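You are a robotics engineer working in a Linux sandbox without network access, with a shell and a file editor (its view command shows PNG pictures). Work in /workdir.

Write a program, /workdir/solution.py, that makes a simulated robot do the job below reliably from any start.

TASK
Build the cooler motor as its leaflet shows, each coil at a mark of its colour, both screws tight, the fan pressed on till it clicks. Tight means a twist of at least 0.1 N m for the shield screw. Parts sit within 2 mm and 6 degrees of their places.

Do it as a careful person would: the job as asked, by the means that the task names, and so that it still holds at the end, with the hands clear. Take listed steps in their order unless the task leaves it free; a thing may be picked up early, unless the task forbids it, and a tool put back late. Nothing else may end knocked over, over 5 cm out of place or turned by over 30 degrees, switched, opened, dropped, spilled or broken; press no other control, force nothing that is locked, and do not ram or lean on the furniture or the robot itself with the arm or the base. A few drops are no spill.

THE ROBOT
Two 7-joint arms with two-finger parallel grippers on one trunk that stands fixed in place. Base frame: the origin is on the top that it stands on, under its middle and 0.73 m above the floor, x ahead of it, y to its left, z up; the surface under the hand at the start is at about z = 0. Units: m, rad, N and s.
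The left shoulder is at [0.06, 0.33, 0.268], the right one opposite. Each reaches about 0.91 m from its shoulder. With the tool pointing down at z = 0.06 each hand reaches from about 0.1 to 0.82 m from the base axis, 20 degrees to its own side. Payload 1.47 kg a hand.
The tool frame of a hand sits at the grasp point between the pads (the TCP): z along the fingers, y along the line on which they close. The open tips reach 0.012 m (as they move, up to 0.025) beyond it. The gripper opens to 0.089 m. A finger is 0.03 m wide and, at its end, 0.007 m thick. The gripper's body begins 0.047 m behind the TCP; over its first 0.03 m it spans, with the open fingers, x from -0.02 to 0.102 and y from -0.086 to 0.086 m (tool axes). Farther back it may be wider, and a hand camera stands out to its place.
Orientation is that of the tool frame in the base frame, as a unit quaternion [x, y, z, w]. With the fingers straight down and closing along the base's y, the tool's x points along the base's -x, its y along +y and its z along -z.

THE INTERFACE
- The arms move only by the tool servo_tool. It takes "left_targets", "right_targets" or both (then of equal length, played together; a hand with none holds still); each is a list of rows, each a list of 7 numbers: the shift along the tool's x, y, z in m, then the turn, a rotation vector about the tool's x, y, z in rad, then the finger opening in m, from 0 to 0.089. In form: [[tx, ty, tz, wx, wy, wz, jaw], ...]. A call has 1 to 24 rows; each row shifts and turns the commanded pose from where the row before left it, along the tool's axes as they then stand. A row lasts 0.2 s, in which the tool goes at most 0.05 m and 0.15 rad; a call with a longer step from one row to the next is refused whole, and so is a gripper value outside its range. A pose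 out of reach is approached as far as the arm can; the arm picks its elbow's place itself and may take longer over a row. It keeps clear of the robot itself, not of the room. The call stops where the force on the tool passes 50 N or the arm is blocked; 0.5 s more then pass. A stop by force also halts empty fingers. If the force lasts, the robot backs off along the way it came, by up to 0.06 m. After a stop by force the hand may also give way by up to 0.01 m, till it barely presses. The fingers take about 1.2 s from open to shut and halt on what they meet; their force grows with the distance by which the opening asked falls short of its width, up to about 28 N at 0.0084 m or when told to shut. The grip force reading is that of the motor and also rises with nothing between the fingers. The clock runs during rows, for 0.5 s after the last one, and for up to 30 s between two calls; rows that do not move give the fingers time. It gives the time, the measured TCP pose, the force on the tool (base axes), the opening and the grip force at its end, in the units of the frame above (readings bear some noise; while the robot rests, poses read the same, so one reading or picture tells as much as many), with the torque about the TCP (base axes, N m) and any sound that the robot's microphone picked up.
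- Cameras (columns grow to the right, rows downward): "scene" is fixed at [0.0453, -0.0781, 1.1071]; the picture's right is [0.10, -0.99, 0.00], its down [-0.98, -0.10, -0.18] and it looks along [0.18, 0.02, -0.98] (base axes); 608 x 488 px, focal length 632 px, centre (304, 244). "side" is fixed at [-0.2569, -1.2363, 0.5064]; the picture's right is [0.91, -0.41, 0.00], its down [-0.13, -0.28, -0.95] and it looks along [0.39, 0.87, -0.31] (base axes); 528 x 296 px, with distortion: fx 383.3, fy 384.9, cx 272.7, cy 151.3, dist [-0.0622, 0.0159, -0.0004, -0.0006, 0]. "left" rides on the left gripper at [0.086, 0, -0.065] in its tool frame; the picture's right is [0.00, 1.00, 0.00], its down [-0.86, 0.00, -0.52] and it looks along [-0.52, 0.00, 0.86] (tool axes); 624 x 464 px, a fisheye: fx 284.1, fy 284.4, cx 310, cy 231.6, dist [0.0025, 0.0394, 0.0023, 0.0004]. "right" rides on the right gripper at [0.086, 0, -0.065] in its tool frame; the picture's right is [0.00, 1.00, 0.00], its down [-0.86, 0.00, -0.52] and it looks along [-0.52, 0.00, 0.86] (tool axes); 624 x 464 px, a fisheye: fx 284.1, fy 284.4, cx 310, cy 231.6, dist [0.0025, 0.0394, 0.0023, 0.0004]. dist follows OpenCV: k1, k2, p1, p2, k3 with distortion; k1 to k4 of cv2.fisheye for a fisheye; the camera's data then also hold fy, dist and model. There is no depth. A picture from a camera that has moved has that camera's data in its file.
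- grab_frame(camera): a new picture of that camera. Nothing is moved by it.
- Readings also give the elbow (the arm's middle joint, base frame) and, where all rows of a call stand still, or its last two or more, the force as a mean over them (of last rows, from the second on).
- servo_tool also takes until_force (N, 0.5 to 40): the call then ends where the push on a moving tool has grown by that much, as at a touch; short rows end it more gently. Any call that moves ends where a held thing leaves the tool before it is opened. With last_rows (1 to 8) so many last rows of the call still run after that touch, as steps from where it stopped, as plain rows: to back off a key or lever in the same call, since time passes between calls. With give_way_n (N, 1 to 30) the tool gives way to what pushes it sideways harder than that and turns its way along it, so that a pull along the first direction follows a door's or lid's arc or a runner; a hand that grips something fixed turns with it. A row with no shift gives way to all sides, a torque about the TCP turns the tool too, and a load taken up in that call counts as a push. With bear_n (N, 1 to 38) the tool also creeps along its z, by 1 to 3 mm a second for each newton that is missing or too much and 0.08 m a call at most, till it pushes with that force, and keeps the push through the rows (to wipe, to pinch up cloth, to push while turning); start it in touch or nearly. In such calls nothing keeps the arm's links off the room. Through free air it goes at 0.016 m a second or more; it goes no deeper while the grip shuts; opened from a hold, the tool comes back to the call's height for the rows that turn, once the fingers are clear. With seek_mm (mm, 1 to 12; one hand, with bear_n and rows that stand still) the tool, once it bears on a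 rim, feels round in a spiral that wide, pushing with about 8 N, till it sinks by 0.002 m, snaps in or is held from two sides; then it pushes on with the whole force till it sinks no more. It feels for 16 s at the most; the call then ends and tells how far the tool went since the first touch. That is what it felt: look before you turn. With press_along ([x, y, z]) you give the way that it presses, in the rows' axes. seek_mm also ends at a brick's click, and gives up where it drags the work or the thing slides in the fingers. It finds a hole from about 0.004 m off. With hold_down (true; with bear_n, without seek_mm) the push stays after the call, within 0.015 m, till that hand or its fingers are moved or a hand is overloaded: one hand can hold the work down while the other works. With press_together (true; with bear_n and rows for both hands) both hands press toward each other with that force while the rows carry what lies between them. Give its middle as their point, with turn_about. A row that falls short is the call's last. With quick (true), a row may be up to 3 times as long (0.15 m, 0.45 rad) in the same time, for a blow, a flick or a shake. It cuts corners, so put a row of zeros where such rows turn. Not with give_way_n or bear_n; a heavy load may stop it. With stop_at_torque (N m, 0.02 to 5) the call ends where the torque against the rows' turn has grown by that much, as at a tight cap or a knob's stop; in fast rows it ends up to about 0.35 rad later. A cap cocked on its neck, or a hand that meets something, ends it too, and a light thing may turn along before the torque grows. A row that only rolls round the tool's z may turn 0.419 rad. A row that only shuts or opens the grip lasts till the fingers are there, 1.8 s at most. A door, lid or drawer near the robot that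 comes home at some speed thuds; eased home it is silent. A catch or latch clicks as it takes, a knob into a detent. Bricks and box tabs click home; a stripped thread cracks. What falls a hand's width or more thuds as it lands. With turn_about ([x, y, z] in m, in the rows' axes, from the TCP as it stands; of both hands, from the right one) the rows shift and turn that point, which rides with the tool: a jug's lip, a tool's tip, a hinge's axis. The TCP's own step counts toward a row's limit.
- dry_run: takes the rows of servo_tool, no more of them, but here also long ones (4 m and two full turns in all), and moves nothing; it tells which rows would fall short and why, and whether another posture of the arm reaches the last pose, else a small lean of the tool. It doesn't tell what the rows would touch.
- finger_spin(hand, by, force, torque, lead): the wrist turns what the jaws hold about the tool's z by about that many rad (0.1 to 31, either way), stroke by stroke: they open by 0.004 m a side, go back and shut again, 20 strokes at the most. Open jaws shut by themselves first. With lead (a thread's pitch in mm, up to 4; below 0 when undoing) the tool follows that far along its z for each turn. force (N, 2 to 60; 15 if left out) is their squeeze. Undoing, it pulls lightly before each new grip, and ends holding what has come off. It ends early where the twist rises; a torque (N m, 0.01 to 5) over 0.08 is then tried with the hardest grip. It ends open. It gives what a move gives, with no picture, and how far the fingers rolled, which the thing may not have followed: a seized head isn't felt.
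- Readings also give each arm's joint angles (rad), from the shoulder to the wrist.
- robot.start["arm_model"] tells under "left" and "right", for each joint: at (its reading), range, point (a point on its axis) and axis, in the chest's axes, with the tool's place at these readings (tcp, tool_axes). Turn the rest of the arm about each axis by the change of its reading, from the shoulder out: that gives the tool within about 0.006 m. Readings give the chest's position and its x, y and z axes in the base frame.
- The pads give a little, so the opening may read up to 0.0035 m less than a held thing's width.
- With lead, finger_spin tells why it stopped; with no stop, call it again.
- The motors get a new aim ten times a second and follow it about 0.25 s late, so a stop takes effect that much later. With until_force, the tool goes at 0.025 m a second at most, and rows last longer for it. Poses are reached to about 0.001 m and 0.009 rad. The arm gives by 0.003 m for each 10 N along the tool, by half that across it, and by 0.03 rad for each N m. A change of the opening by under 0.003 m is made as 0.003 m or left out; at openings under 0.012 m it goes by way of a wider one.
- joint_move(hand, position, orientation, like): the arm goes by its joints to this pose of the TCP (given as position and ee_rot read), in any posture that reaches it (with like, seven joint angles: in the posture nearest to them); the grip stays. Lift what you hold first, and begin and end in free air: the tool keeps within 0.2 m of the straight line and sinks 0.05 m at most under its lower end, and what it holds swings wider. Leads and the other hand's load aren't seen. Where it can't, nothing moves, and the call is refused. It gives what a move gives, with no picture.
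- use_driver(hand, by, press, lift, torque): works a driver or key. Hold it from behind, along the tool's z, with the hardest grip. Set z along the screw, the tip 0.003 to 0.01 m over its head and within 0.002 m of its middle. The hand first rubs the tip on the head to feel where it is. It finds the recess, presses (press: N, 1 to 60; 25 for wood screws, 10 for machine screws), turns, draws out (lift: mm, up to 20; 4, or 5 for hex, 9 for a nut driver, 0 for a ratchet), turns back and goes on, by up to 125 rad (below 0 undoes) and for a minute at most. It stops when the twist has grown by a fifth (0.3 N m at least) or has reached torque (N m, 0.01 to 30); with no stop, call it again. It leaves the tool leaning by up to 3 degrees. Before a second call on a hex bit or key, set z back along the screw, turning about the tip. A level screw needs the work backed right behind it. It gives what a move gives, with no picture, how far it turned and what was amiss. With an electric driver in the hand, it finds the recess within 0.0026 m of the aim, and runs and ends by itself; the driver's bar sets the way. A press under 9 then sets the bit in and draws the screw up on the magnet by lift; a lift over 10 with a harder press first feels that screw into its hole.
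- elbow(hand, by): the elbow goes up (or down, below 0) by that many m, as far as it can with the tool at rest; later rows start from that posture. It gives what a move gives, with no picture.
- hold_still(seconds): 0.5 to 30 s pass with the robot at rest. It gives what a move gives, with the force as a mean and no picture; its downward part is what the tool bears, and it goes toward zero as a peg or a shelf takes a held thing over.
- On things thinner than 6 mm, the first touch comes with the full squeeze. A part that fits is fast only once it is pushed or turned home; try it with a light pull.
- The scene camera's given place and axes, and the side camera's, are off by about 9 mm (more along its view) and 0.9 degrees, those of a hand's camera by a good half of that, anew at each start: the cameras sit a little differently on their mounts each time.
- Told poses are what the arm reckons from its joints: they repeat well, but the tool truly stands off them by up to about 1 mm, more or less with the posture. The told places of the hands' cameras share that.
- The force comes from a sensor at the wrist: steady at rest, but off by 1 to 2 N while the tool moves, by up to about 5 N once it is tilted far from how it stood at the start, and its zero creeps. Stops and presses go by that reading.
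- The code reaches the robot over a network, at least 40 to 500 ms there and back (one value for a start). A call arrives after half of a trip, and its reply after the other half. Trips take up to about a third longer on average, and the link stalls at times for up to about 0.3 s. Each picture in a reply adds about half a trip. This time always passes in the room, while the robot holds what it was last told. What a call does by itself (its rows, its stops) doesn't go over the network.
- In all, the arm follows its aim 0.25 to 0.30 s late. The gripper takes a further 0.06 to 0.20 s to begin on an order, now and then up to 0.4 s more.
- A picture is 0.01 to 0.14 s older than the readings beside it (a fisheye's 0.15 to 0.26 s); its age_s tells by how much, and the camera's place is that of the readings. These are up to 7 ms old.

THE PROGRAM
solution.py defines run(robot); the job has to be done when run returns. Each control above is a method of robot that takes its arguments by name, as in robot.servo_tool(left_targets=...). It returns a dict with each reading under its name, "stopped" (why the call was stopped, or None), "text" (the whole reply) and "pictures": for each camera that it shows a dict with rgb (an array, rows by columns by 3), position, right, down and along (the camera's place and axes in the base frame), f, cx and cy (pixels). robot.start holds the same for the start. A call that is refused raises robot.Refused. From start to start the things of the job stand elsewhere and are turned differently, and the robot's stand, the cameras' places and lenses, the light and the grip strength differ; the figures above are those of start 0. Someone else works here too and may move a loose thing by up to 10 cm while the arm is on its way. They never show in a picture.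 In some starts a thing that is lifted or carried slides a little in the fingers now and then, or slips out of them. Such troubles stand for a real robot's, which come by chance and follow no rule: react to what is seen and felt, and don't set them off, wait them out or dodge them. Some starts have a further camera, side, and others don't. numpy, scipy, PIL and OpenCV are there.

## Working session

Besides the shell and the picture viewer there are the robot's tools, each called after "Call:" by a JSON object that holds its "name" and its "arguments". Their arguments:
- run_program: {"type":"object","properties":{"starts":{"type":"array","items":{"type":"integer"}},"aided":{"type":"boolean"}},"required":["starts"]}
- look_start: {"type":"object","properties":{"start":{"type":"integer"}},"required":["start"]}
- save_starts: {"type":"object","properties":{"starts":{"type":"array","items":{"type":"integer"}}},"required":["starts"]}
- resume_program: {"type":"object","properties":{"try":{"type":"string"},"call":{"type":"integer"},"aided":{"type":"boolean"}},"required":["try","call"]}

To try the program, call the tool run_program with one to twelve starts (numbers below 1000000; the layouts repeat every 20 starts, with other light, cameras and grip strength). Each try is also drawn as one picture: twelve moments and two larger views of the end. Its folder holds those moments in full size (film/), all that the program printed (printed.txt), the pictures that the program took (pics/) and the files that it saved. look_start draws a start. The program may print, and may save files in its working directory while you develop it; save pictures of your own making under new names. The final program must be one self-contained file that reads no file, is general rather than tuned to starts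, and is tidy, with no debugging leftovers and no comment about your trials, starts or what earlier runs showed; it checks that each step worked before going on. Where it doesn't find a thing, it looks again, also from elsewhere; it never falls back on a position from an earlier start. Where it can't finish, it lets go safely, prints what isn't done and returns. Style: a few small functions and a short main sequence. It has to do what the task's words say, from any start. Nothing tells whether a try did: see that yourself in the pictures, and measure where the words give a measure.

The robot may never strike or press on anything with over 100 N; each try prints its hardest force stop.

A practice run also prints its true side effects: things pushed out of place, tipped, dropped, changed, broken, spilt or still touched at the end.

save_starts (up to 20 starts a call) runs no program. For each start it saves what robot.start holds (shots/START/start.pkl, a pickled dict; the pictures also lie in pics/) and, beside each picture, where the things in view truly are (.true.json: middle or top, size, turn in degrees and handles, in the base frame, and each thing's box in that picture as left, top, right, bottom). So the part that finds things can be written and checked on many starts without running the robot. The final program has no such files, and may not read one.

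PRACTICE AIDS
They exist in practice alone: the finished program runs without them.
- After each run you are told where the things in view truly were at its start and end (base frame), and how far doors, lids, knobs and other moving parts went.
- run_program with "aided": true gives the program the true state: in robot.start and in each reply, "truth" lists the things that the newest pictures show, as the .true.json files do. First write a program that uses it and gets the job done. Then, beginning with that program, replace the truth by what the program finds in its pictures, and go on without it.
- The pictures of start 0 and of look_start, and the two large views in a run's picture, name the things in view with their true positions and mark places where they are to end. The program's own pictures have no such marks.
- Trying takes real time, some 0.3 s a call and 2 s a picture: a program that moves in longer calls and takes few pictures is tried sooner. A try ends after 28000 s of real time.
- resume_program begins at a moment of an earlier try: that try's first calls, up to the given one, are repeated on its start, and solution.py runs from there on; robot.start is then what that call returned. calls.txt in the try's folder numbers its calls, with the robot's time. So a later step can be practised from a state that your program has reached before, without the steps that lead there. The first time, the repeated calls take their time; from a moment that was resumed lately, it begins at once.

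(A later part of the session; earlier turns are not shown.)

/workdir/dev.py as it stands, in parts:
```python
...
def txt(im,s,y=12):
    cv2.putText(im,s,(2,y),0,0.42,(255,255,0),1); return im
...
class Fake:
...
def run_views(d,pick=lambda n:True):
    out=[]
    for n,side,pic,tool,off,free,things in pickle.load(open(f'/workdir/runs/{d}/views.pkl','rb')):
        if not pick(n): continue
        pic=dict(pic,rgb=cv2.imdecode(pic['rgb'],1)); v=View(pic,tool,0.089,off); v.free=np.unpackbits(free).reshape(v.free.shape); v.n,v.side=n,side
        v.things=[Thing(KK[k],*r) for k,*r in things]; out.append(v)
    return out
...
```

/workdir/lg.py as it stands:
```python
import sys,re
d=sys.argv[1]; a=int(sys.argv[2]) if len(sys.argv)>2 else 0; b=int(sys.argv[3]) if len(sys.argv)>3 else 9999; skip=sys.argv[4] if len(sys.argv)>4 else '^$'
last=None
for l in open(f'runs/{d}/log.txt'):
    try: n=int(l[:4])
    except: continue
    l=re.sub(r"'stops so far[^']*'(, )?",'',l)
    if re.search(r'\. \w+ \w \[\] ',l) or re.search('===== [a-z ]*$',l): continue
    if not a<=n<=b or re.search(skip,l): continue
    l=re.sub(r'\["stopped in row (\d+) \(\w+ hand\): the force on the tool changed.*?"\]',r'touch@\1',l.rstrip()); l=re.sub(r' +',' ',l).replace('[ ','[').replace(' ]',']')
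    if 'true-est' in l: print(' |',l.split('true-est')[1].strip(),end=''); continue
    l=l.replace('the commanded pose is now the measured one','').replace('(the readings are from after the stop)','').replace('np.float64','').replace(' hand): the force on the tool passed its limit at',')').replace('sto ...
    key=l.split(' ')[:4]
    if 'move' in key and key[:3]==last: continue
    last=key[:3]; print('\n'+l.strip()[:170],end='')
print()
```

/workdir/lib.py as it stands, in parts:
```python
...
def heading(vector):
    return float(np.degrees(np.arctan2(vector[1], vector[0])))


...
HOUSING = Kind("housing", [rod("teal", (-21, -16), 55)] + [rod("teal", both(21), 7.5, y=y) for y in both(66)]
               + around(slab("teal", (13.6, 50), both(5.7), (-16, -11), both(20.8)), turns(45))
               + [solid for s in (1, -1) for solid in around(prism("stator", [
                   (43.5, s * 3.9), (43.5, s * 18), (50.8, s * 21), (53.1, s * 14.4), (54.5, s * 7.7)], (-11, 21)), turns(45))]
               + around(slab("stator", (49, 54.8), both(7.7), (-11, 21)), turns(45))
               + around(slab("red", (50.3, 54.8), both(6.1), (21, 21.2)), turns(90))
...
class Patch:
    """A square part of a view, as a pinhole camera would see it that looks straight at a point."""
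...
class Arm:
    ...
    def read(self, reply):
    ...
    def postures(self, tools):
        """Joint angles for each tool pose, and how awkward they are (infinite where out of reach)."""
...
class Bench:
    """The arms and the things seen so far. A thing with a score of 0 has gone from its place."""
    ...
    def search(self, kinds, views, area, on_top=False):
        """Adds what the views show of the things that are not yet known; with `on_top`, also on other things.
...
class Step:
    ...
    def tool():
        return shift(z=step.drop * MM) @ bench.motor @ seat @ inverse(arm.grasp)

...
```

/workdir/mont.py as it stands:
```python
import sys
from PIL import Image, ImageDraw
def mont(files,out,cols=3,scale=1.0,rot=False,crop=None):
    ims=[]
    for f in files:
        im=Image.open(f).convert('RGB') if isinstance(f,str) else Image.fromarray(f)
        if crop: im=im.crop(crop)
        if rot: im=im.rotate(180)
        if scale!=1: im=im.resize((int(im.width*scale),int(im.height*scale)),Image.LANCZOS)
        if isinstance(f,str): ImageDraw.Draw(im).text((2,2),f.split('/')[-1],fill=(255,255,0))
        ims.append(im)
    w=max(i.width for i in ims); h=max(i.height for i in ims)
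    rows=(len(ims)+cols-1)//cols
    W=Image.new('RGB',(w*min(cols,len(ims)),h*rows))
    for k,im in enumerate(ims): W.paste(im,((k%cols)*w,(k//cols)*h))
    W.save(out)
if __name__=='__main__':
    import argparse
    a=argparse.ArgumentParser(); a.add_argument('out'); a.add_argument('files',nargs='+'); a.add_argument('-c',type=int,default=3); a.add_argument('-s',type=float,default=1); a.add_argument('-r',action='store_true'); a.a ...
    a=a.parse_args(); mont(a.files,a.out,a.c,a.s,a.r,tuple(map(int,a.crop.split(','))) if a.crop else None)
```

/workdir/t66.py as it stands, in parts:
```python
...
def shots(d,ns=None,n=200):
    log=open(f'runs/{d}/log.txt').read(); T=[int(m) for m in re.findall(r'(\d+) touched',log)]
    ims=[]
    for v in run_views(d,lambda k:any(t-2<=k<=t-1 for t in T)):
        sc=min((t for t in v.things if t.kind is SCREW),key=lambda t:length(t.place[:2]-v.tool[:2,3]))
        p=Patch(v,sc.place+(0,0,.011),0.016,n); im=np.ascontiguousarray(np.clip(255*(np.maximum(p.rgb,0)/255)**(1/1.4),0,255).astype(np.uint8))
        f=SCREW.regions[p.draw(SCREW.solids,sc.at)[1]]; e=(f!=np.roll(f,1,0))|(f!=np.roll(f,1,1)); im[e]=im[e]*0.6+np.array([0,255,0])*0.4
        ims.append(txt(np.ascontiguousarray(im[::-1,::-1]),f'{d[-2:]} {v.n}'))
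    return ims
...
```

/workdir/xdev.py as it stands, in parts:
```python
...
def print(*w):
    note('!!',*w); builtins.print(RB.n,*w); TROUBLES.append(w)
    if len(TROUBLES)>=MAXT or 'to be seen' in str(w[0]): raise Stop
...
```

View /workdir/v/a.jpg

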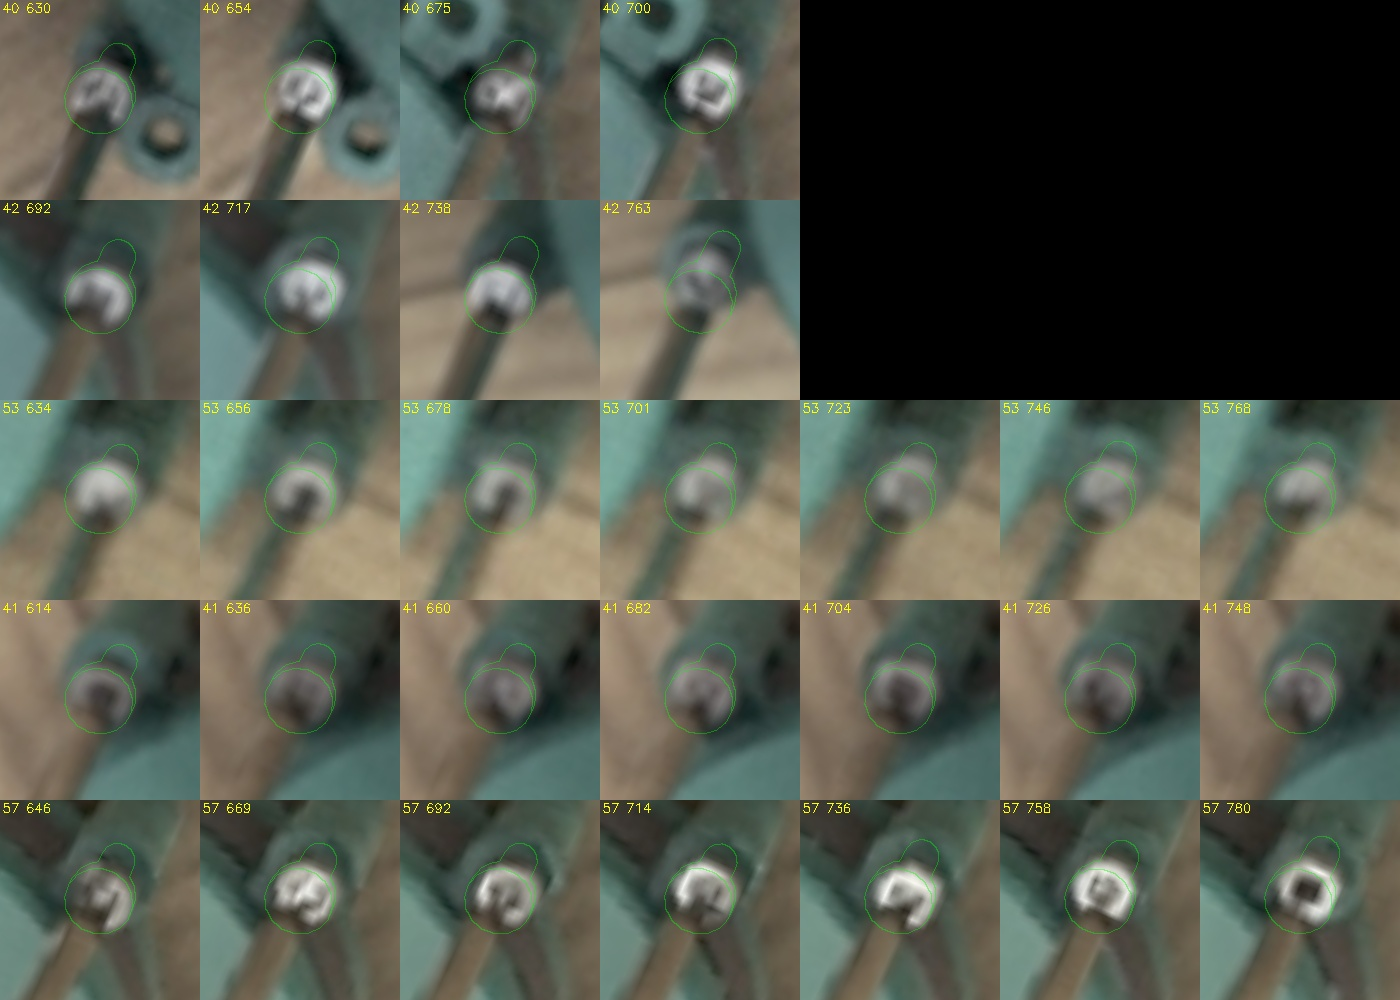

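```bash
cd /workdir; for s in 034_start40 034_start42 034_start53 034_start41 034_start57 032_start11 032_start19 032_start1 031_start0; do echo == $s; grep -E "use_driver" runs/$s/log.txt | sed -E "s/'stops so far[^']*'//; s/ +/ /g; s/\. use_driver //; s/\] \[.*//; s/\['turned: //; s/stopped: the bit has//; s/[',]//g" | tr '\n' ';' | cut -c1-700; echo; done; grep -n use_driver runs/034_start57/calls.txt | head -4 | cut -c1-400; sed -n '640,651p' runs/034_start57/calls.txt | cut -c1-260
```

```text
== 034_start40
 633 l 15.795; 634 l 15.917; 635 l 8.081 stopped: the twist has grown; 678 l 3.159; 679 l 16.93; 680 l 16.93; 681 l 11.554 stopped: the twist has grown;

== 034_start42
 695 l 10.367; 696 l 14.975; 697 l 15.935; 698 l 0.908 stopped: the twist has grown; 741 l 11.903; 742 l 12.706; 743 l 11.851; 744 l 2.112 stopped: the twist has grown;

== 034_start53
 637 r 1.239  found no recess; 659 r 2.705  left its recess; 681 r 2.112; 682 r 0.0  slid off the head; 704 r 2.635  left its recess; 726 r 12.95; 727 r 0.0  slid off the head; 749 r 1.379 stopped: the twist has grown; 792 r 16.197; 793 r 19.024; 794 r 2.723 stopped: the twist has grown;

== 034_start41
 617 r 1.414  slid off the head; 639 r 0.0  found no recess; 663 r 0.908  left its recess; 685 r 0.873  left its recess; 707 r 0.838  left its recess; 729 r 0.873  left its recess; 751 r 1.868  left its recess; 773 r 0.89  left its recess;

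== 034_start57
 649 l 0.541; 650 l 0.0  found no recess; 672 l 0.716; 673 l 0.0  found no recess; 695 l 0.0  slid off the head; 717 l 2.094  slid off the head; 739 l 0.087  slid off the head; 761 l 1.937  slid off the head; 783 l 0.0  slid off the head; 805 l 0.75  left its recess;

== 032_start11
 624 l 6.161  found no recess; 645 l 15.673; 646 l 11.781 stopped: the twist has grown; 685 l 1.065; 686 l 0.0  found no recess; 706 l 14.992; 707 l 15.935; 708 l 2.897 stopped: the twist has grown;

== 032_start19
 685 r 15.987; 686 r 16.947; 687 r 14.067 stopped: the twist has grown; 728 r 8.255; 729 r 14.312; 730 r 12.741; 731 r 1.676 stopped: the twist has grown;

== 032_start1
 600 r 9.46; 601 r 21.118; 602 r 7.575 stopped: the twist has grown; 641 r 6.039  left its recess; 661 r 0.0  slid off the head; 681 r 0.576  slid off the head; 701 r 0.0  slid off the head;

== 031_start0
 639 l 5.969; 640 l 13.753; 641 l 15.935; 642 l 2.496 stopped: the twist has grown; 681 l 8.098; 682 l 19.024; 683 l 9.215 stopped: the twist has grown;

649:649 1599.9 s use_driver
650:650 1616.8 s use_driver
672:672 1714.3 s use_driver
673:673 1728.6 s use_driver
640 1519.3 s servo_tool
641 1521.5 s servo_tool
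642 1521.8 s grab_frame
643 1524.9 s servo_tool
644 1525.3 s grab_frame
645 1526.7 s servo_tool
646 1527.0 s grab_frame
647 1530.0 s servo_tool
648 1531.8 s servo_tool
649 1599.9 s use_driver
650 1616.8 s use_driver
651 1618.3 s servo_tool
```

```bash
cd /workdir; cat > t67.py <<'E'
from dev import *
import lib,sys,re
for d in sys.argv[1:]:
    log=open(f'runs/{d}/log.txt').read(); T=[int(m) for m in re.findall(r'(\d+) touched',log)]
    U=[(int(a),b) for a,b in re.findall(r'(\d+) +\. use_driver \w (\[.*?\])',log)]
    B=Bench(Fake(int(d.split('start')[1])))
    for v in run_views(d,lambda k:any(k==t-1 for t in T)):
        u=[b for a,b in U if v.n<a<=v.n+3]
        if not u: continue
        A=B.arms[v.side=='right']; q,c=A.postures([v.tool])
        print(d[-7:],v.n,v.side[0],v.tool[:3,3].round(3),round(heading(v.tool[:3,0])),q[0].round(2),c.round(1),re.sub("'stops so.*|stopped: the bit has",'',u[0])[:45])
print(A.limits.T)
E
python t67.py 034_start40 034_start42 034_start53 034_start41 034_start57 032_start11 032_start19 032_start1 031_start0 | sed -E 's/ +/ /g'
```

```text
start40 630 l [ 0.352 -0.024 0.237] -60 [ 0.88 -0.04 -0. 2.06 0. 1.12 -0.16] [0.] ['turned: 15.795']
start40 675 l [ 0.356 -0.16 0.238] -60 [ 1.03 0.35 -0. 1.57 -0. 1.23 -0.02] [0.] ['turned: 3.159']
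start42 692 l [ 0.357 -0.056 0.242] -60 [ 0.92 0.05 -0. 1.94 -0. 1.15 -0.13] [0.] ['turned: 10.367']
start42 738 l [0.36 0.07 0.241] -40 [ 0.72 -0.25 0. 2.26 -0. 1.13 0.02] [0.] ['turned: 11.903']
start53 634 r [ 0.356 -0.362 0.242] 0 [-0.11 -0.61 -0. 2.54 0. 1.21 -0.11] [0.] ['turned: 1.239', ' found no recess']
start53 656 r [ 0.358 -0.357 0.242] 0 [-0.09 -0.61 -0. 2.54 -0. 1.21 -0.09] [0.] ['turned: 2.705', ' left its recess']
start53 678 r [ 0.357 -0.357 0.243] 0 [-0.09 -0.61 -0. 2.54 -0. 1.21 -0.08] [0.] ['turned: 2.112']
start53 701 r [ 0.357 -0.357 0.243] 0 [-0.09 -0.61 -0. 2.54 -0. 1.21 -0.09] [0.] ['turned: 2.635', ' left its recess']
start53 723 r [ 0.357 -0.358 0.242] 0 [-0.09 -0.61 -0. 2.55 -0. 1.21 -0.09] [0.] ['turned: 12.95']
start53 746 r [ 0.361 -0.355 0.242] 0 [-0.08 -0.59 -0. 2.53 -0. 1.2 -0.08] [0.] ['turned: 1.379', 'stopped: the twist has gro
start53 789 r [ 0.356 -0.223 0.242] 20 [ 0.35 -0.55 -0. 2.5 -0. 1.18 -0. ] [0.] ['turned: 16.197']
start41 614 r [ 0.354 -0.124 0.241] 40 [ 0.61 -0.38 -0. 2.38 -0. 1.14 -0.09] [0.] ['turned: 1.414', ' slid off the head']
start41 636 r [ 0.352 -0.121 0.241] 40 [ 0.62 -0.39 -0. 2.38 0. 1.14 -0.08] [0.] ['turned: 0.0', ' found no recess']
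start41 660 r [ 0.352 -0.122 0.238] 40 [ 0.62 -0.38 -0. 2.39 0. 1.13 -0.08] [0.] ['turned: 0.908', ' left its recess']
start41 682 r [ 0.351 -0.122 0.237] 40 [ 0.62 -0.39 -0. 2.4 0. 1.13 -0.08] [0.] ['turned: 0.873', ' left its recess']
start41 704 r [ 0.351 -0.123 0.237] 40 [ 0.62 -0.39 -0. 2.4 -0. 1.13 -0.08] [0.] ['turned: 0.838', ' left its recess']
start41 726 r [ 0.351 -0.122 0.236] 40 [ 0.62 -0.38 -0. 2.4 0. 1.13 -0.08] [0.] ['turned: 0.873', ' left its recess']
start41 748 r [ 0.351 -0.122 0.236] 40 [ 0.62 -0.38 -0. 2.4 0. 1.13 -0.08] [0.] ['turned: 1.868', ' left its recess']
start41 770 r [ 0.352 -0.122 0.237] 40 [ 0.62 -0.38 -0. 2.39 -0. 1.13 -0.07] [0.] ['turned: 0.89', ' left its recess']
start57 646 l [ 0.358 -0.055 0.242] -60 [ 0.91 0.05 -0. 1.94 0. 1.15 -0.14] [0.] ['turned: 0.541']
start57 669 l [ 0.356 -0.058 0.242] -60 [ 0.92 0.05 -0. 1.94 -0. 1.15 -0.12] [0.] ['turned: 0.716']
start57 692 l [ 0.355 -0.058 0.241] -60 [ 0.92 0.05 -0. 1.94 -0. 1.15 -0.13] [0.] ['turned: 0.0', ' slid off the head']
start57 714 l [ 0.354 -0.057 0.242] -60 [ 0.92 0.05 -0. 1.95 -0. 1.15 -0.13] [0.] ['turned: 2.094', ' slid off the head']
start57 736 l [ 0.359 -0.066 0.241] -60 [ 0.92 0.08 -0. 1.91 0. 1.15 -0.13] [0.] ['turned: 0.087', ' slid off the head']
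start57 758 l [ 0.358 -0.066 0.241] -60 [ 0.93 0.08 -0. 1.92 0. 1.15 -0.12] [0.] ['turned: 1.937', ' slid off the head']
start57 780 l [ 0.363 -0.072 0.24 ] -60 [ 0.92 0.11 -0. 1.88 0. 1.16 -0.13] [0.] ['turned: 0.0', ' slid off the head']
start57 802 l [ 0.362 -0.071 0.239] -60 [ 0.92 0.1 -0. 1.89 0. 1.15 -0.12] [0.] ['turned: 0.75', ' left its recess']
start11 621 l [0.359 0.076 0.24 ] -40 [ 0.71 -0.26 0. 2.28 -0. 1.13 0.01] [0.] ['turned: 6.161', ' found no recess']
start11 642 l [0.358 0.072 0.236] -40 [ 0.71 -0.26 0. 2.28 0. 1.11 0.01] [0.] ['turned: 15.673']
start11 682 l [ 0.361 -0.064 0.235] -60 [ 0.92 0.09 -0. 1.92 0. 1.14 -0.13] [0.] ['turned: 1.065']
start11 703 l [ 0.358 -0.062 0.234] -60 [ 0.92 0.07 -0. 1.94 0. 1.13 -0.13] [0.] ['turned: 14.992']
start19 682 r [ 0.358 -0.056 0.24 ] 40 [ 0.74 -0.22 0. 2.24 -0. 1.12 0.05] [0.] ['turned: 15.987']
start19 725 r [0.351 0.076 0.232] 60 [ 0.95 0.1 -0. 1.91 -0. 1.13 -0.1 ] [0.] ['turned: 8.255']
_start1 597 r [ 0.357 -0.254 0.239] 20 [ 0.25 -0.58 0. 2.53 0. 1.19 -0.11] [0.] ['turned: 9.46']
_start1 638 r [ 0.36 -0.118 0.237] 40 [ 0.61 -0.35 -0. 2.37 -0. 1.13 -0.09] [0.] ['turned: 6.039', ' left its recess']
_start1 658 r [ 0.366 -0.113 0.237] 40 [ 0.61 -0.32 -0. 2.34 0. 1.13 -0.08] [0.] ['turned: 0.0', ' slid off the head']
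_start1 678 r [ 0.363 -0.116 0.237] 40 [ 0.61 -0.34 -0. 2.35 0. 1.13 -0.09] [0.] ['turned: 0.576', ' slid off the head']
_start1 698 r [ 0.365 -0.115 0.237] 40 [ 0.62 -0.33 -0. 2.35 -0. 1.12 -0.09] [0.] ['turned: 0.0', ' slid off the head']
_start0 636 l [ 0.356 -0.027 0.236] -60 [ 0.88 -0.02 -0. 2.04 -0. 1.12 -0.17] [0.] ['turned: 5.969']
_start0 678 l [ 0.356 -0.162 0.237] -60 [ 1.03 0.35 -0. 1.57 -0. 1.23 -0.01] [0.] ['turned: 8.098']
[[-3.0543 -2.0246 -3.0543 -0.0524 -3.0543 -1.6581 -3.0543]
 [ 3.0543 2.0595 3.0543 3.1591 3.0543 3.1067 3.0543]]
```

```bash
cd /workdir; grep -n "===== job 1[4-7]" runs/034_start40/log.txt runs/034_start45/log.txt | cut -c1-70; python lg.py 034_start40 484 560 'move|joint_move' | cut -c1-200 | head -48; echo; python lg.py 034_start45 450 510 'move|joint_move' | cut -c1-200 | head -32
```

```text
runs/034_start40/log.txt:366: 471 ===== job 14 t 1091.9 real 2266 cpu 
runs/034_start40/log.txt:404: 528 ===== job 15 t 1235.4 real 2745 cpu 
runs/034_start40/log.txt:433: 560 ===== job 16 t 1313.7 real 3001 cpu 
runs/034_start40/log.txt:458: 590 ===== job 17 t 1382.6 real 3177 cpu 
runs/034_start45/log.txt:326: 440 ===== job 14 t 957.3 real 2077 cpu 2
runs/034_start45/log.txt:351: 472 ===== job 15 t 1036.7 real 2408 cpu 

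484 track housing [0.49 0.49] [-0.3 -0.1 0.1 -0. 0. 0.1] 0.0 1
484 held shield [0.1 0.2 0.5 0.3 -0.1 0.] | [-0.1 0.2 0.5] yaw -89.0 0 tilt 1
487 track housing [0.53 0.53] [0.2 0.3 -0.5 -0. 0. 0.2] 0.0 1
487 held shield [0.1 -0.1 0.2 0.2 -0.1 -0.1] | [-0.4 0.7 0.8] yaw -89.0 0 tilt 0
491 . servo_tool r touch@19 [-0.5 0.3 -2.1]
491 left 4.5 [0.7 0.1]
492 . servo_tool r touch@3 [-0.9 0.3 -1.4]
492 left 4.1 [0.5 0.1]
493 . servo_tool r ['the right tool went since the first touch: [-0.005, -0.0006, -0.0004]'] [0.7 -1.2 5.]
493 seek None [-4. -0.4 -1.7]
494 left -1.8 [-4.3 0.2]
500 . servo_tool r touch@13 [-0.3 0.5 0.3]
500 proud 0.5
503 track closed motor [0.86 0.86] [0.2 -0.5 -0.7 0. 0. 3.4] 0.0 2 | [0.5 0.1 0.] yaw -85.0 0 tilt 0
509 gap 37.2 37.699999999999996
510 !! the shield does not sit right (0.5 mm high); trying again
512 track housing [0.46 0.46] [3.3 -1. -0. -0. -0. -0.3] 0.0 2
512 held shield [0.1 0.1 1.4 -0.3 -0.2 -0.6] | [0.2 0.9 1.4] yaw -85.0 1 tilt 0
515 track housing [0.56 0.56] [0.7 1.2 -0.7 -0. 0. 0.3] 0.0 1
515 held shield [0. -0.1 0.2 0.1 -0.2 -0.2] | [0.3 0.1 1.1] yaw -86.0 0 tilt 0
519 left -1.7 [0.8 -0.2]
525 . servo_tool r touch@13 [-0.1 -0.3 -0.5]
525 proud 0.4
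528 track closed motor [0.86 0.86] [0.2 -0.4 -0.7 0. -0. 1.] 0.0 1 | [1.4 -0. 0.] yaw -86.0 0 tilt 0
528 ===== job 15 t 1235.4 real 2745 cpu 267
532 confirm screw 0.52 [-0.5 1.5 0. 0. 0. 0.] | [0.5 -1.7 -0.8] yaw 149.0 90 tilt 81
535 confirm screw 0.57 [0.5 0. 0. 0. 0. 0.] | [0. -1.7 -0.8] yaw 149.0 90 tilt 81
538 gap 10.4 11.0
541 track closed motor [0.82 0.82] [2.2 -1.4 0.1 -0. 0. 0.9] 0.0 2 | [1.4 -0. 0.] yaw -86.0 0 tilt 0
541 held screw [-0. -0.1 -0.6 -0.2 -0. 1.5] | [-1. -1. -0.1] yaw 104.0 89 tilt 1
544 track closed motor [0.78 0.78] [-0.4 0.1 0.5 0. -0. -0.] 0.0 1 | [-0.8 1.4 0.] yaw -86.0 1 tilt 0
544 held screw [-0. -0.5 0.5 0.1 -0. -0.1] | [0.4 -0.5 0.] yaw 106.0 91 tilt 2
548 . servo_tool r touch@19 [-0.4 0.1 0.3]
548 left 12.5 [-0.4 -0.4]
549 . servo_tool r touch@3 [-0.2 -0.3 0.1]
549 left 12.5 [-0.3 -0.3]
550 . servo_tool r ['the right tool went since the first touch: [0.001, 0.0029, -0.0088]', 'row 8 (right hand): sank; '] [-0.4 0.3 -0.2]
550 seek row 8 (right hand): sank;  [0.8 2.9 3.4]
551 . servo_tool r touch@4 [-0.3 0.3 -0.1]
551 left 3.4 [0.9 3.1]
552 . servo_tool r ['the right tool went since the first touch: [-0.0023, -0.0004, -0.005]', 'row 8 (right hand): sank; '] [0.1 0.3 -0.2]
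552 seek row 8 (right hand): sank;  [-1.3 2.7 -1.7]
553 left -1.7 [-1.3 2.7]
559 . servo_tool r touch@12 [-0.1 0.3 -0.1]
559 proud 0.3
560 ===== job 16 t 1313.7 real 3001 cpu 273


450 gap 37.5 38.0
453 track housing [0.42 0.42] [-0.8 -0.5 0.1 -0. 0. 0.] 0.0 1
453 held shield [0.5 0. 0.7 -0. -0.2 -0.] | [0.3 0.5 0.8] yaw -89.0 0 tilt 0
456 track housing [0.59 0.59] [0.6 0.4 -0.6 -0. 0. 0.3] 0.0 1
456 held shield [0.2 0.1 0. 0.2 -0.1 -0.1] | [-0.3 -0.1 0.7] yaw -89.0 0 tilt 0
460 . servo_tool r touch@19 [-0.1 0.2 -1.4]
460 left 4.3 [0.5 0.1]
461 . servo_tool r touch@3 [-0.5 0. -1.3]
461 left 4.0 [0.6 0.4]
462 . servo_tool r ['the right tool went since the first touch: [-0.0042, -0.0006, -0.0009]'] [2.3 0.2 2.3]
462 seek None [-3.5 0. -2.2]
463 left -2.2 [-3.7 0.]
469 . servo_tool r touch@14 [0. 0. 0.7]
469 proud -0.1
472 track closed motor [0.82 0.82] [-0.2 -0.3 -0.8 0. -0. 0.2] 0.0 2 | [-0.3 -0. 0.] yaw -84.0 0 tilt 0
472 ===== job 15 t 1036.7 real 2408 cpu 259
476 confirm screw 0.58 [-0.5 0.5 0. 0. 0. 0.] | [-111.5 79.5 -0.8] yaw 33.0 -18 tilt 81
479 confirm screw 0.63 [0. -0.5 0. 0. 0. 0.] | [-111.5 80. -0.8] yaw 33.0 -18 tilt 81
482 gap 10.5 11.0
486 track closed motor [0.79 0.79] [0.9 -1.2 0. -0. -0. 2.4] 0.0 1 | [-0.3 -0. 0.] yaw -84.0 0 tilt 0
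486 held screw [-0. -0.2 0.5 -0.2 -0. 1.5] | [54.9 -179.7 -127.9] yaw 33.0 89 tilt 81
489 track closed motor [0.75 0.74] [0.1 -0. 0.4 -0. -0. 0.] 2.7 2 | [-1.1 1.2 0.] yaw -84.0 3 tilt 0
489 held screw [-0. -0.4 0.1 0.2 -0. -1.] | [57.4 -256.8 -111.6] yaw 33.0 94 tilt 81
493 . servo_tool r touch@19 [0.9 0.2 0.7]
493 left 11.5 [-0. 0.2]
494 . servo_tool r touch@3 [0.8 0.6 0.6]
494 left 11.5 [-0. 0.3]
495 . servo_tool r ['the right tool went since the first touch: [-0.0032, 0.0043, -0.0087]', 'row 8 (right hand): sank; '] [1.1 0.2 0.1]
495 seek row 8 (right hand): sank;  [-3.2 4.8 2.7]
496 . servo_tool r touch@3 [0.6 0.1 0.9]
496 left 2.2 [-3.4 5.]
```

```bash
cd /workdir; cat > t68.py <<'E'
import re,sys,glob
for d in sorted(glob.glob('runs/03[124]_*')):
    try: L=open(d+'/log.txt').read()
    except: continue
    parts=re.split(r'===== job (\d+)',L)
    out=[]
    for j,t in zip(parts[1::2],parts[2::2]):
        if int(j) in map(int,sys.argv[1:]):
            ev=[]
            for l in t.split('\n'):
                l=re.sub(' +',' ',l).replace('[ ','[').replace(' ]',']')
                if m:=re.search(r'\d left (\S+) ',l): ev.append('L'+m[1])
                elif m:=re.search(r'\d seek .*?(\[[^\[]*\])$',l): ev.append('S'+m[1])
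                elif m:=re.search(r'proud (\S+)',l): ev.append('p'+m[1])
                elif '!!' in l: ev.append('!!')
            y=re.findall(r'track (?:closed motor|shield).*\n.*yaw (\S+)',t)
            out.append(f'{j}: '+' '.join(ev[:12])+(f' y{y[-1][:3]}' if y else ''))
    if out: print(d[5:].replace('start',''),' | '.join(out)[:330])
E
python t68.py 14 15 16
```

```text
031_0 15: L11.4 L11.5 S[0.8 0.2 -3.1] L-3.1 p0.3 y-89 | 16: L12.2 L12.1 S[-0.4 -0.7 3.7] L3.7 S[0.9 -2.4 -2.9] L-2.8 p0.3 y-90
032_1 14: L4.5 L-0.5 p0.1 y-88 | 15: !! L-0.9 p0.1 y-88 | 16: !! !! !! !! !! L12.5 L12.5 S[1.4 -2. 3.9] L3.9 S[0.5 -4. -2.6] L-2.5 p0.0 y-88
032_11 14: L-1.7 p-0.3 y-91 | 15: L-0.3 p-0.1 y-91 | 16: !! L12.4 L12.0 S[-0.9 -1.9 -1.7] L-1.7 p0.0 y-90
032_12 14: L-0.7 p0.5 y-90 | 15: L11.9 L4.7 L4.7 S[-0.5 3.3 -1.7] L-1.7 p0.0 y-90 | 16: !! !! !! !! !! !! !! !!
032_15 14: L-0.6 p1.5 p1.5 y-90 | 15: !! !! !! L5.2 L5.2 S[-0.2 1. -1.] L-1.0 p1.2 p1.2 y-90 | 16: !! !! !! !! !! !!
032_19 14: !! L-0.9 p-0.1 y-89 | 15: !! L3.3 L3.0 S[-1.1 1. -3.3] L-3.3 p-0.1 y-89 | 16: !! !! !! !! !! L-0.2 p0.6 y-89
032_9 14: L-1.6 p0.2 y-84 | 15: L-0.3 p0.0 y-84 | 16: !! !! !! !! !! !! !! !!
034_40 14: L4.5 L4.1 S[-4. -0.4 -1.7] L-1.8 p0.5 !! L-1.7 p0.4 y-86 | 15: L12.5 L12.5 S[0.8 2.9 3.4] L3.4 S[-1.3 2.7 -1.7] L-1.7 p0.3 y-86 | 16: L5.4 L5.4 S[-2.9 -2. -0.2] L-0.3 p0.2 y-80
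034_41 14: L-0.2 p0.1 y-89 | 15: L0.9 p0.3 y-89 | 16: L11.8 L11.8 S[2. -2.3 3.] L3.0 S[1.9 -3.8 -3.] L-3.0 p0.3 y-88
034_42 14: !! !! L6.0 L0.7 p-0.3 y-89 | 15: !! L2.4 L-0.8 p0.4 y-89 | 16: L13.4 L13.4 S[2.9 3. -1.6] L-1.6 p0.5 y-90
034_45 14: L4.3 L4.0 S[-3.5 0. -2.2] L-2.2 p-0.1 y-84 | 15: L11.5 L11.5 S[-3.2 4.8 2.7] L2.2 p6.5 p6.3 p4.4 p-3.3 !! L4.0 L4.0 S[-1.4 -0. -6.4] y-81
034_47 14: L-1.4 p0.1 y-89 | 15: L4.5 L4.5 S[-0.8 2.4 -2.] L-1.9 p0.0 y-89 | 16: !! !! !! !! !! !! !! !! !!
034_50 14: L-1.6 p0.1 y-91 | 15: !! !!
034_53 14: L3.7 L-1.4 p0.1 y-91 | 15: L11.4 L11.4 S[1.7 0.1 3.1] L3.1 S[-2.7 2. -3.5] L-2.9 p0.1 y-91 | 16: L11.6 L11.6 S[-0.7 -0.4 3.4] L3.4 S[0.3 -2. -3.1] L-3.0 p0.2 y-91
034_57 14: L3.4 L-1.3 p-0.4 y-88 | 15: L2.8 L2.7 S[-1.3 -0.6 -3.2] L-3.1 p-0.4 y-88 | 16: L11.7 L4.2 L4.2 S[1.3 3.1 -2.8] L-2.7 p-0.2 y-89
```

```bash
cd /workdir; cat > t69.py <<'E'
from dev import *
ims=[]
for d,ns in (('034_start40',(487,503,528,541,544)),('034_start45',(456,472,486,489))):
    for v in run_views(d,lambda n:n in ns):
        h=next(t for t in v.things if t.kind is HOUSING); p=Patch(v,h.place+(0,0,.025),0.085,400)
        ims.append(txt(np.ascontiguousarray(np.clip(255*(np.maximum(p.rgb,0)/255)**(1/1.4),0,255).astype(np.uint8)[::-1,::-1]),f'{d[-2:]} {v.n}'))
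ims=ims[:4]+ims[5:]
cv2.imwrite('v/a.jpg',np.vstack([np.hstack(ims[i:i+4]) for i in range(0,8,4)])[...,::-1])
E
python t69.py
```

```text
(no output)
```

View /workdir/v/a.jpg

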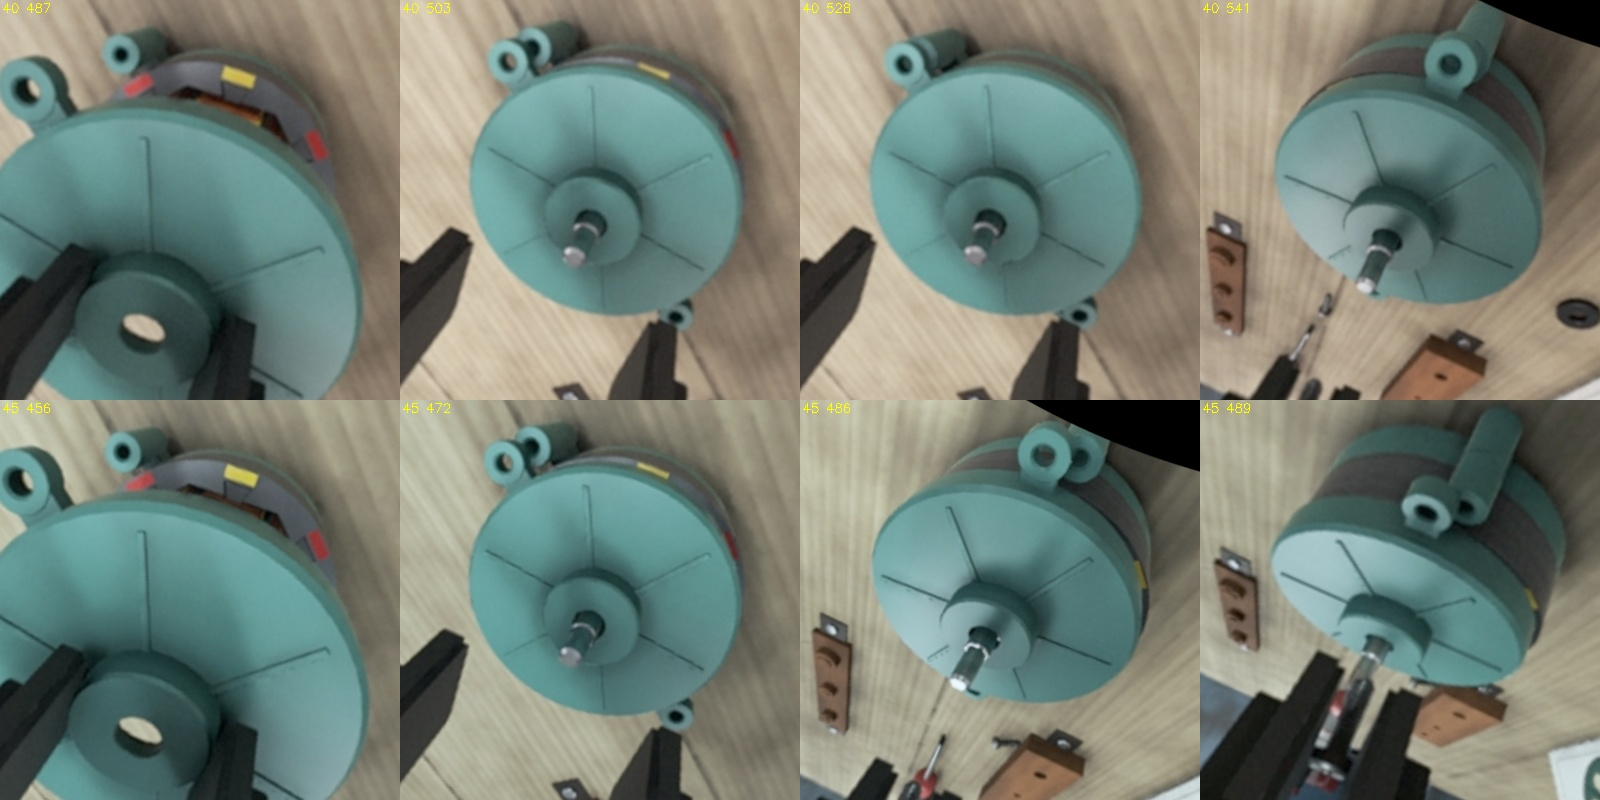

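```bash
cd /workdir; cat > t70.py <<'E'
import re,sys,glob,collections
R=collections.defaultdict(list); N=collections.Counter()
for d in sorted(glob.glob('runs/03[24]_*')):
    L=open(d+'/log.txt').read(); parts=re.split(r'===== job (\d+)',L)
    for j,t in zip(parts[1::2],parts[2::2]):
        j=int(j)
        if j in (0,14,15,16,17): continue
        ev=[]
        for l in t.split('\n'):
            l=re.sub(' +',' ',l).replace('[ ','[').replace(' ]',']')
            if m:=re.search(r'\d left (\S+) ',l): ev.append('L'+m[1])
            elif m:=re.search(r'\d seek .*?(\[[^\[]*\])$',l): ev.append('S'+m[1])
            elif m:=re.search(r'proud (\S+)',l): ev.append('p'+m[1])
        k=3 if 3<=j<=10 else j; N[k]+=bool(ev)
        if len(ev)>2: R[k].append(d[7:].replace('_start',':')+' '+' '.join(ev[:9]))
for k in sorted(N): print(k,N[k],len(R[k]),' | '.join(R[k])[:1300])
E
python t70.py
```

```text
1 24 1 2:15 L-1.0 p1.3 p1.3
2 24 2 2:15 L-0.1 p1.3 p1.3 | 2:6 L2.0 L2.0 p3.9 p3.6 L6.9 L6.9 S[0.6 2.8 6.4] L6.5 S[-0.8 5.8 6.3]
3 164 71 2:1 L13.8 L11.7 L11.9 S[-0.3 -2.3 -6.5] L-6.5 p0.1 | 2:1 L11.3 L5.9 L-1.2 p-0.1 | 2:1 L10.2 L4.5 L1.4 p-0.1 | 2:1 L12.6 L0.0 p0.1 | 2:1 L15.0 L13.6 L13.4 S[-2.6 3.5 -0.6] L-0.6 p0.1 | 2:12 L9.1 L-0.4 p-0.3 | 2:12 L9.7 L8.6 L7.1 L4.7 L3.0 L-0.6 p-0.2 | 2:14 L13.9 L14.0 S[-5. 4.8 -7.9] L-7.8 p-0.2 | 2:14 L13.1 L-2.3 p-0.1 | 2:14 L19.1 L17.3 L16.9 S[1.6 -1.3 1.7] L1.7 p-0.1 | 2:14 L9.7 L9.8 S[-1.7 -0.7 -0.4] L-0.4 p-0.2 | 2:14 L13.2 L10.1 L8.8 L6.7 L4.7 L3.3 p-0.1 | 2:15 L9.4 L7.8 L7.0 S[0.8 -3.9 -9.] L-6.8 p1.2 p1.2 | 2:15 L13.1 L10.9 L6.2 L4.5 L4.0 S[-1.6 0.5 -8.2] L-2.5 p1.3 p1.4 | 2:15 L15.3 L13.7 L14.6 S[-2.5 -2.5 -6.8] L-2.0 p1.2 p1.2 | 2:15 L-0.8 p1.3 p1.3 | 2:19 L9.6 L-1.6 p0.2 | 2:19 L8.3 L7.2 L4.6 L-0.9 p0.4 | 2:19 L9.6 L9.7 S[1.3 -1. -2.1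] L-2.1 p-0.3 | 2:3 L11.8 L11.7 S[0.1 1.5 -9.2] L-2.4 p0.0 | 2:3 L13.5 L13.5 S[-1.5 0.7 -8.2] L-1.6 p0.2 | 2:3 L12.4 L12.0 S[-0.9 -0.3 -8.6] L-2.4 p0.0 | 2:3 L4.1 L3.8 S[-2. -2. 1.3] L1.2 p0.2 | 2:3 L14.9 L14.2 S[-1.2 -1. 0.4] L0.4 p0.0 | 2:4 L17.3 L17.3 S[-0.2 2.2 -6.2] L-2.5 p0.0 | 2:4 L13.1 L11.9 L6.8 L4.9 L4.9 S[-1.7 4.4 -7.5] L-7.5 p-0.3 | 2:4 L13.2 L10.8 L8.7 L9.2 S[-1.1 2.9 -1.2] L-1.2 L32.1 L32.1 S[-2.4 0.3 31.7] | 2:6 L13.3 L13.2 S[-0.7 0.9 0.9] L0.9 p8.0 p7.9 L0.1 p7.7 p7.6 | 2:6 L10.3 L9.2 L6.9 L2.9 L-0.2 p-0.2 | 2:6 L14.2 L13.
11 16 11 2:1 L21.2 L21.2 S[0.9 -1.5 -1.7] L-1.7 p-0.0 | 2:11 L21.6 L5.0 L5.0 S[0.9 -1.3 -0.7] L-0.8 p-0.3 | 2:12 L22.1 L6.1 L0.4 p0.1 | 2:15 L22.2 L22.2 S[-0.3 -1.2 -0.3] L-0.3 p1.0 | 2:6 L15.0 L14.9 S[1.6 -0.3 14.8] L14.8 S[2.2 1.2 14.5] L14.6 S[3. 2.3 14.] L14.2 S[1.7 4. 13.8] | 4:40 L21.5 L21.5 S[-0.2 -0.1 -1.] L-1.0 p0.3 | 4:41 L21.4 L21.4 S[0.3 -2.2 -1.3] L-1.4 p0.2 | 4:47 L22.5 L22.2 S[1.2 1.4 -0.3] L-0.4 p-0.0 | 4:53 L21.0 L21.2 S[-0.8 1.1 -1.5] L-1.4 p0.1 | 4:57 L23.1 L22.8 S[0.1 -1.4 0.5] L0.4 p-0.6 | 4:58 L22.2 L22.2 S[-0.5 -1.1 0.] L-0.1 p-0.0
12 14 1 2:15 L-1.2 p1.3 p1.3
13 14 2 2:15 L-0.7 p1.5 p1.5 | 4:42 L1.6 L1.6 S[-2.6 -2.2 1.] L1.1 p-0.4
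18 5 1 2:19 L5.6 L-1.5 p0.4
19 5 5 2:11 L-0.3 p1.0 p1.0 | 2:19 L1.0 p1.6 p1.6 | 4:40 L0.2 p1.1 p1.1 | 4:42 L-0.5 p1.5 p1.5 | 4:53 L12.2 L0.7 p1.0 p1.0
```

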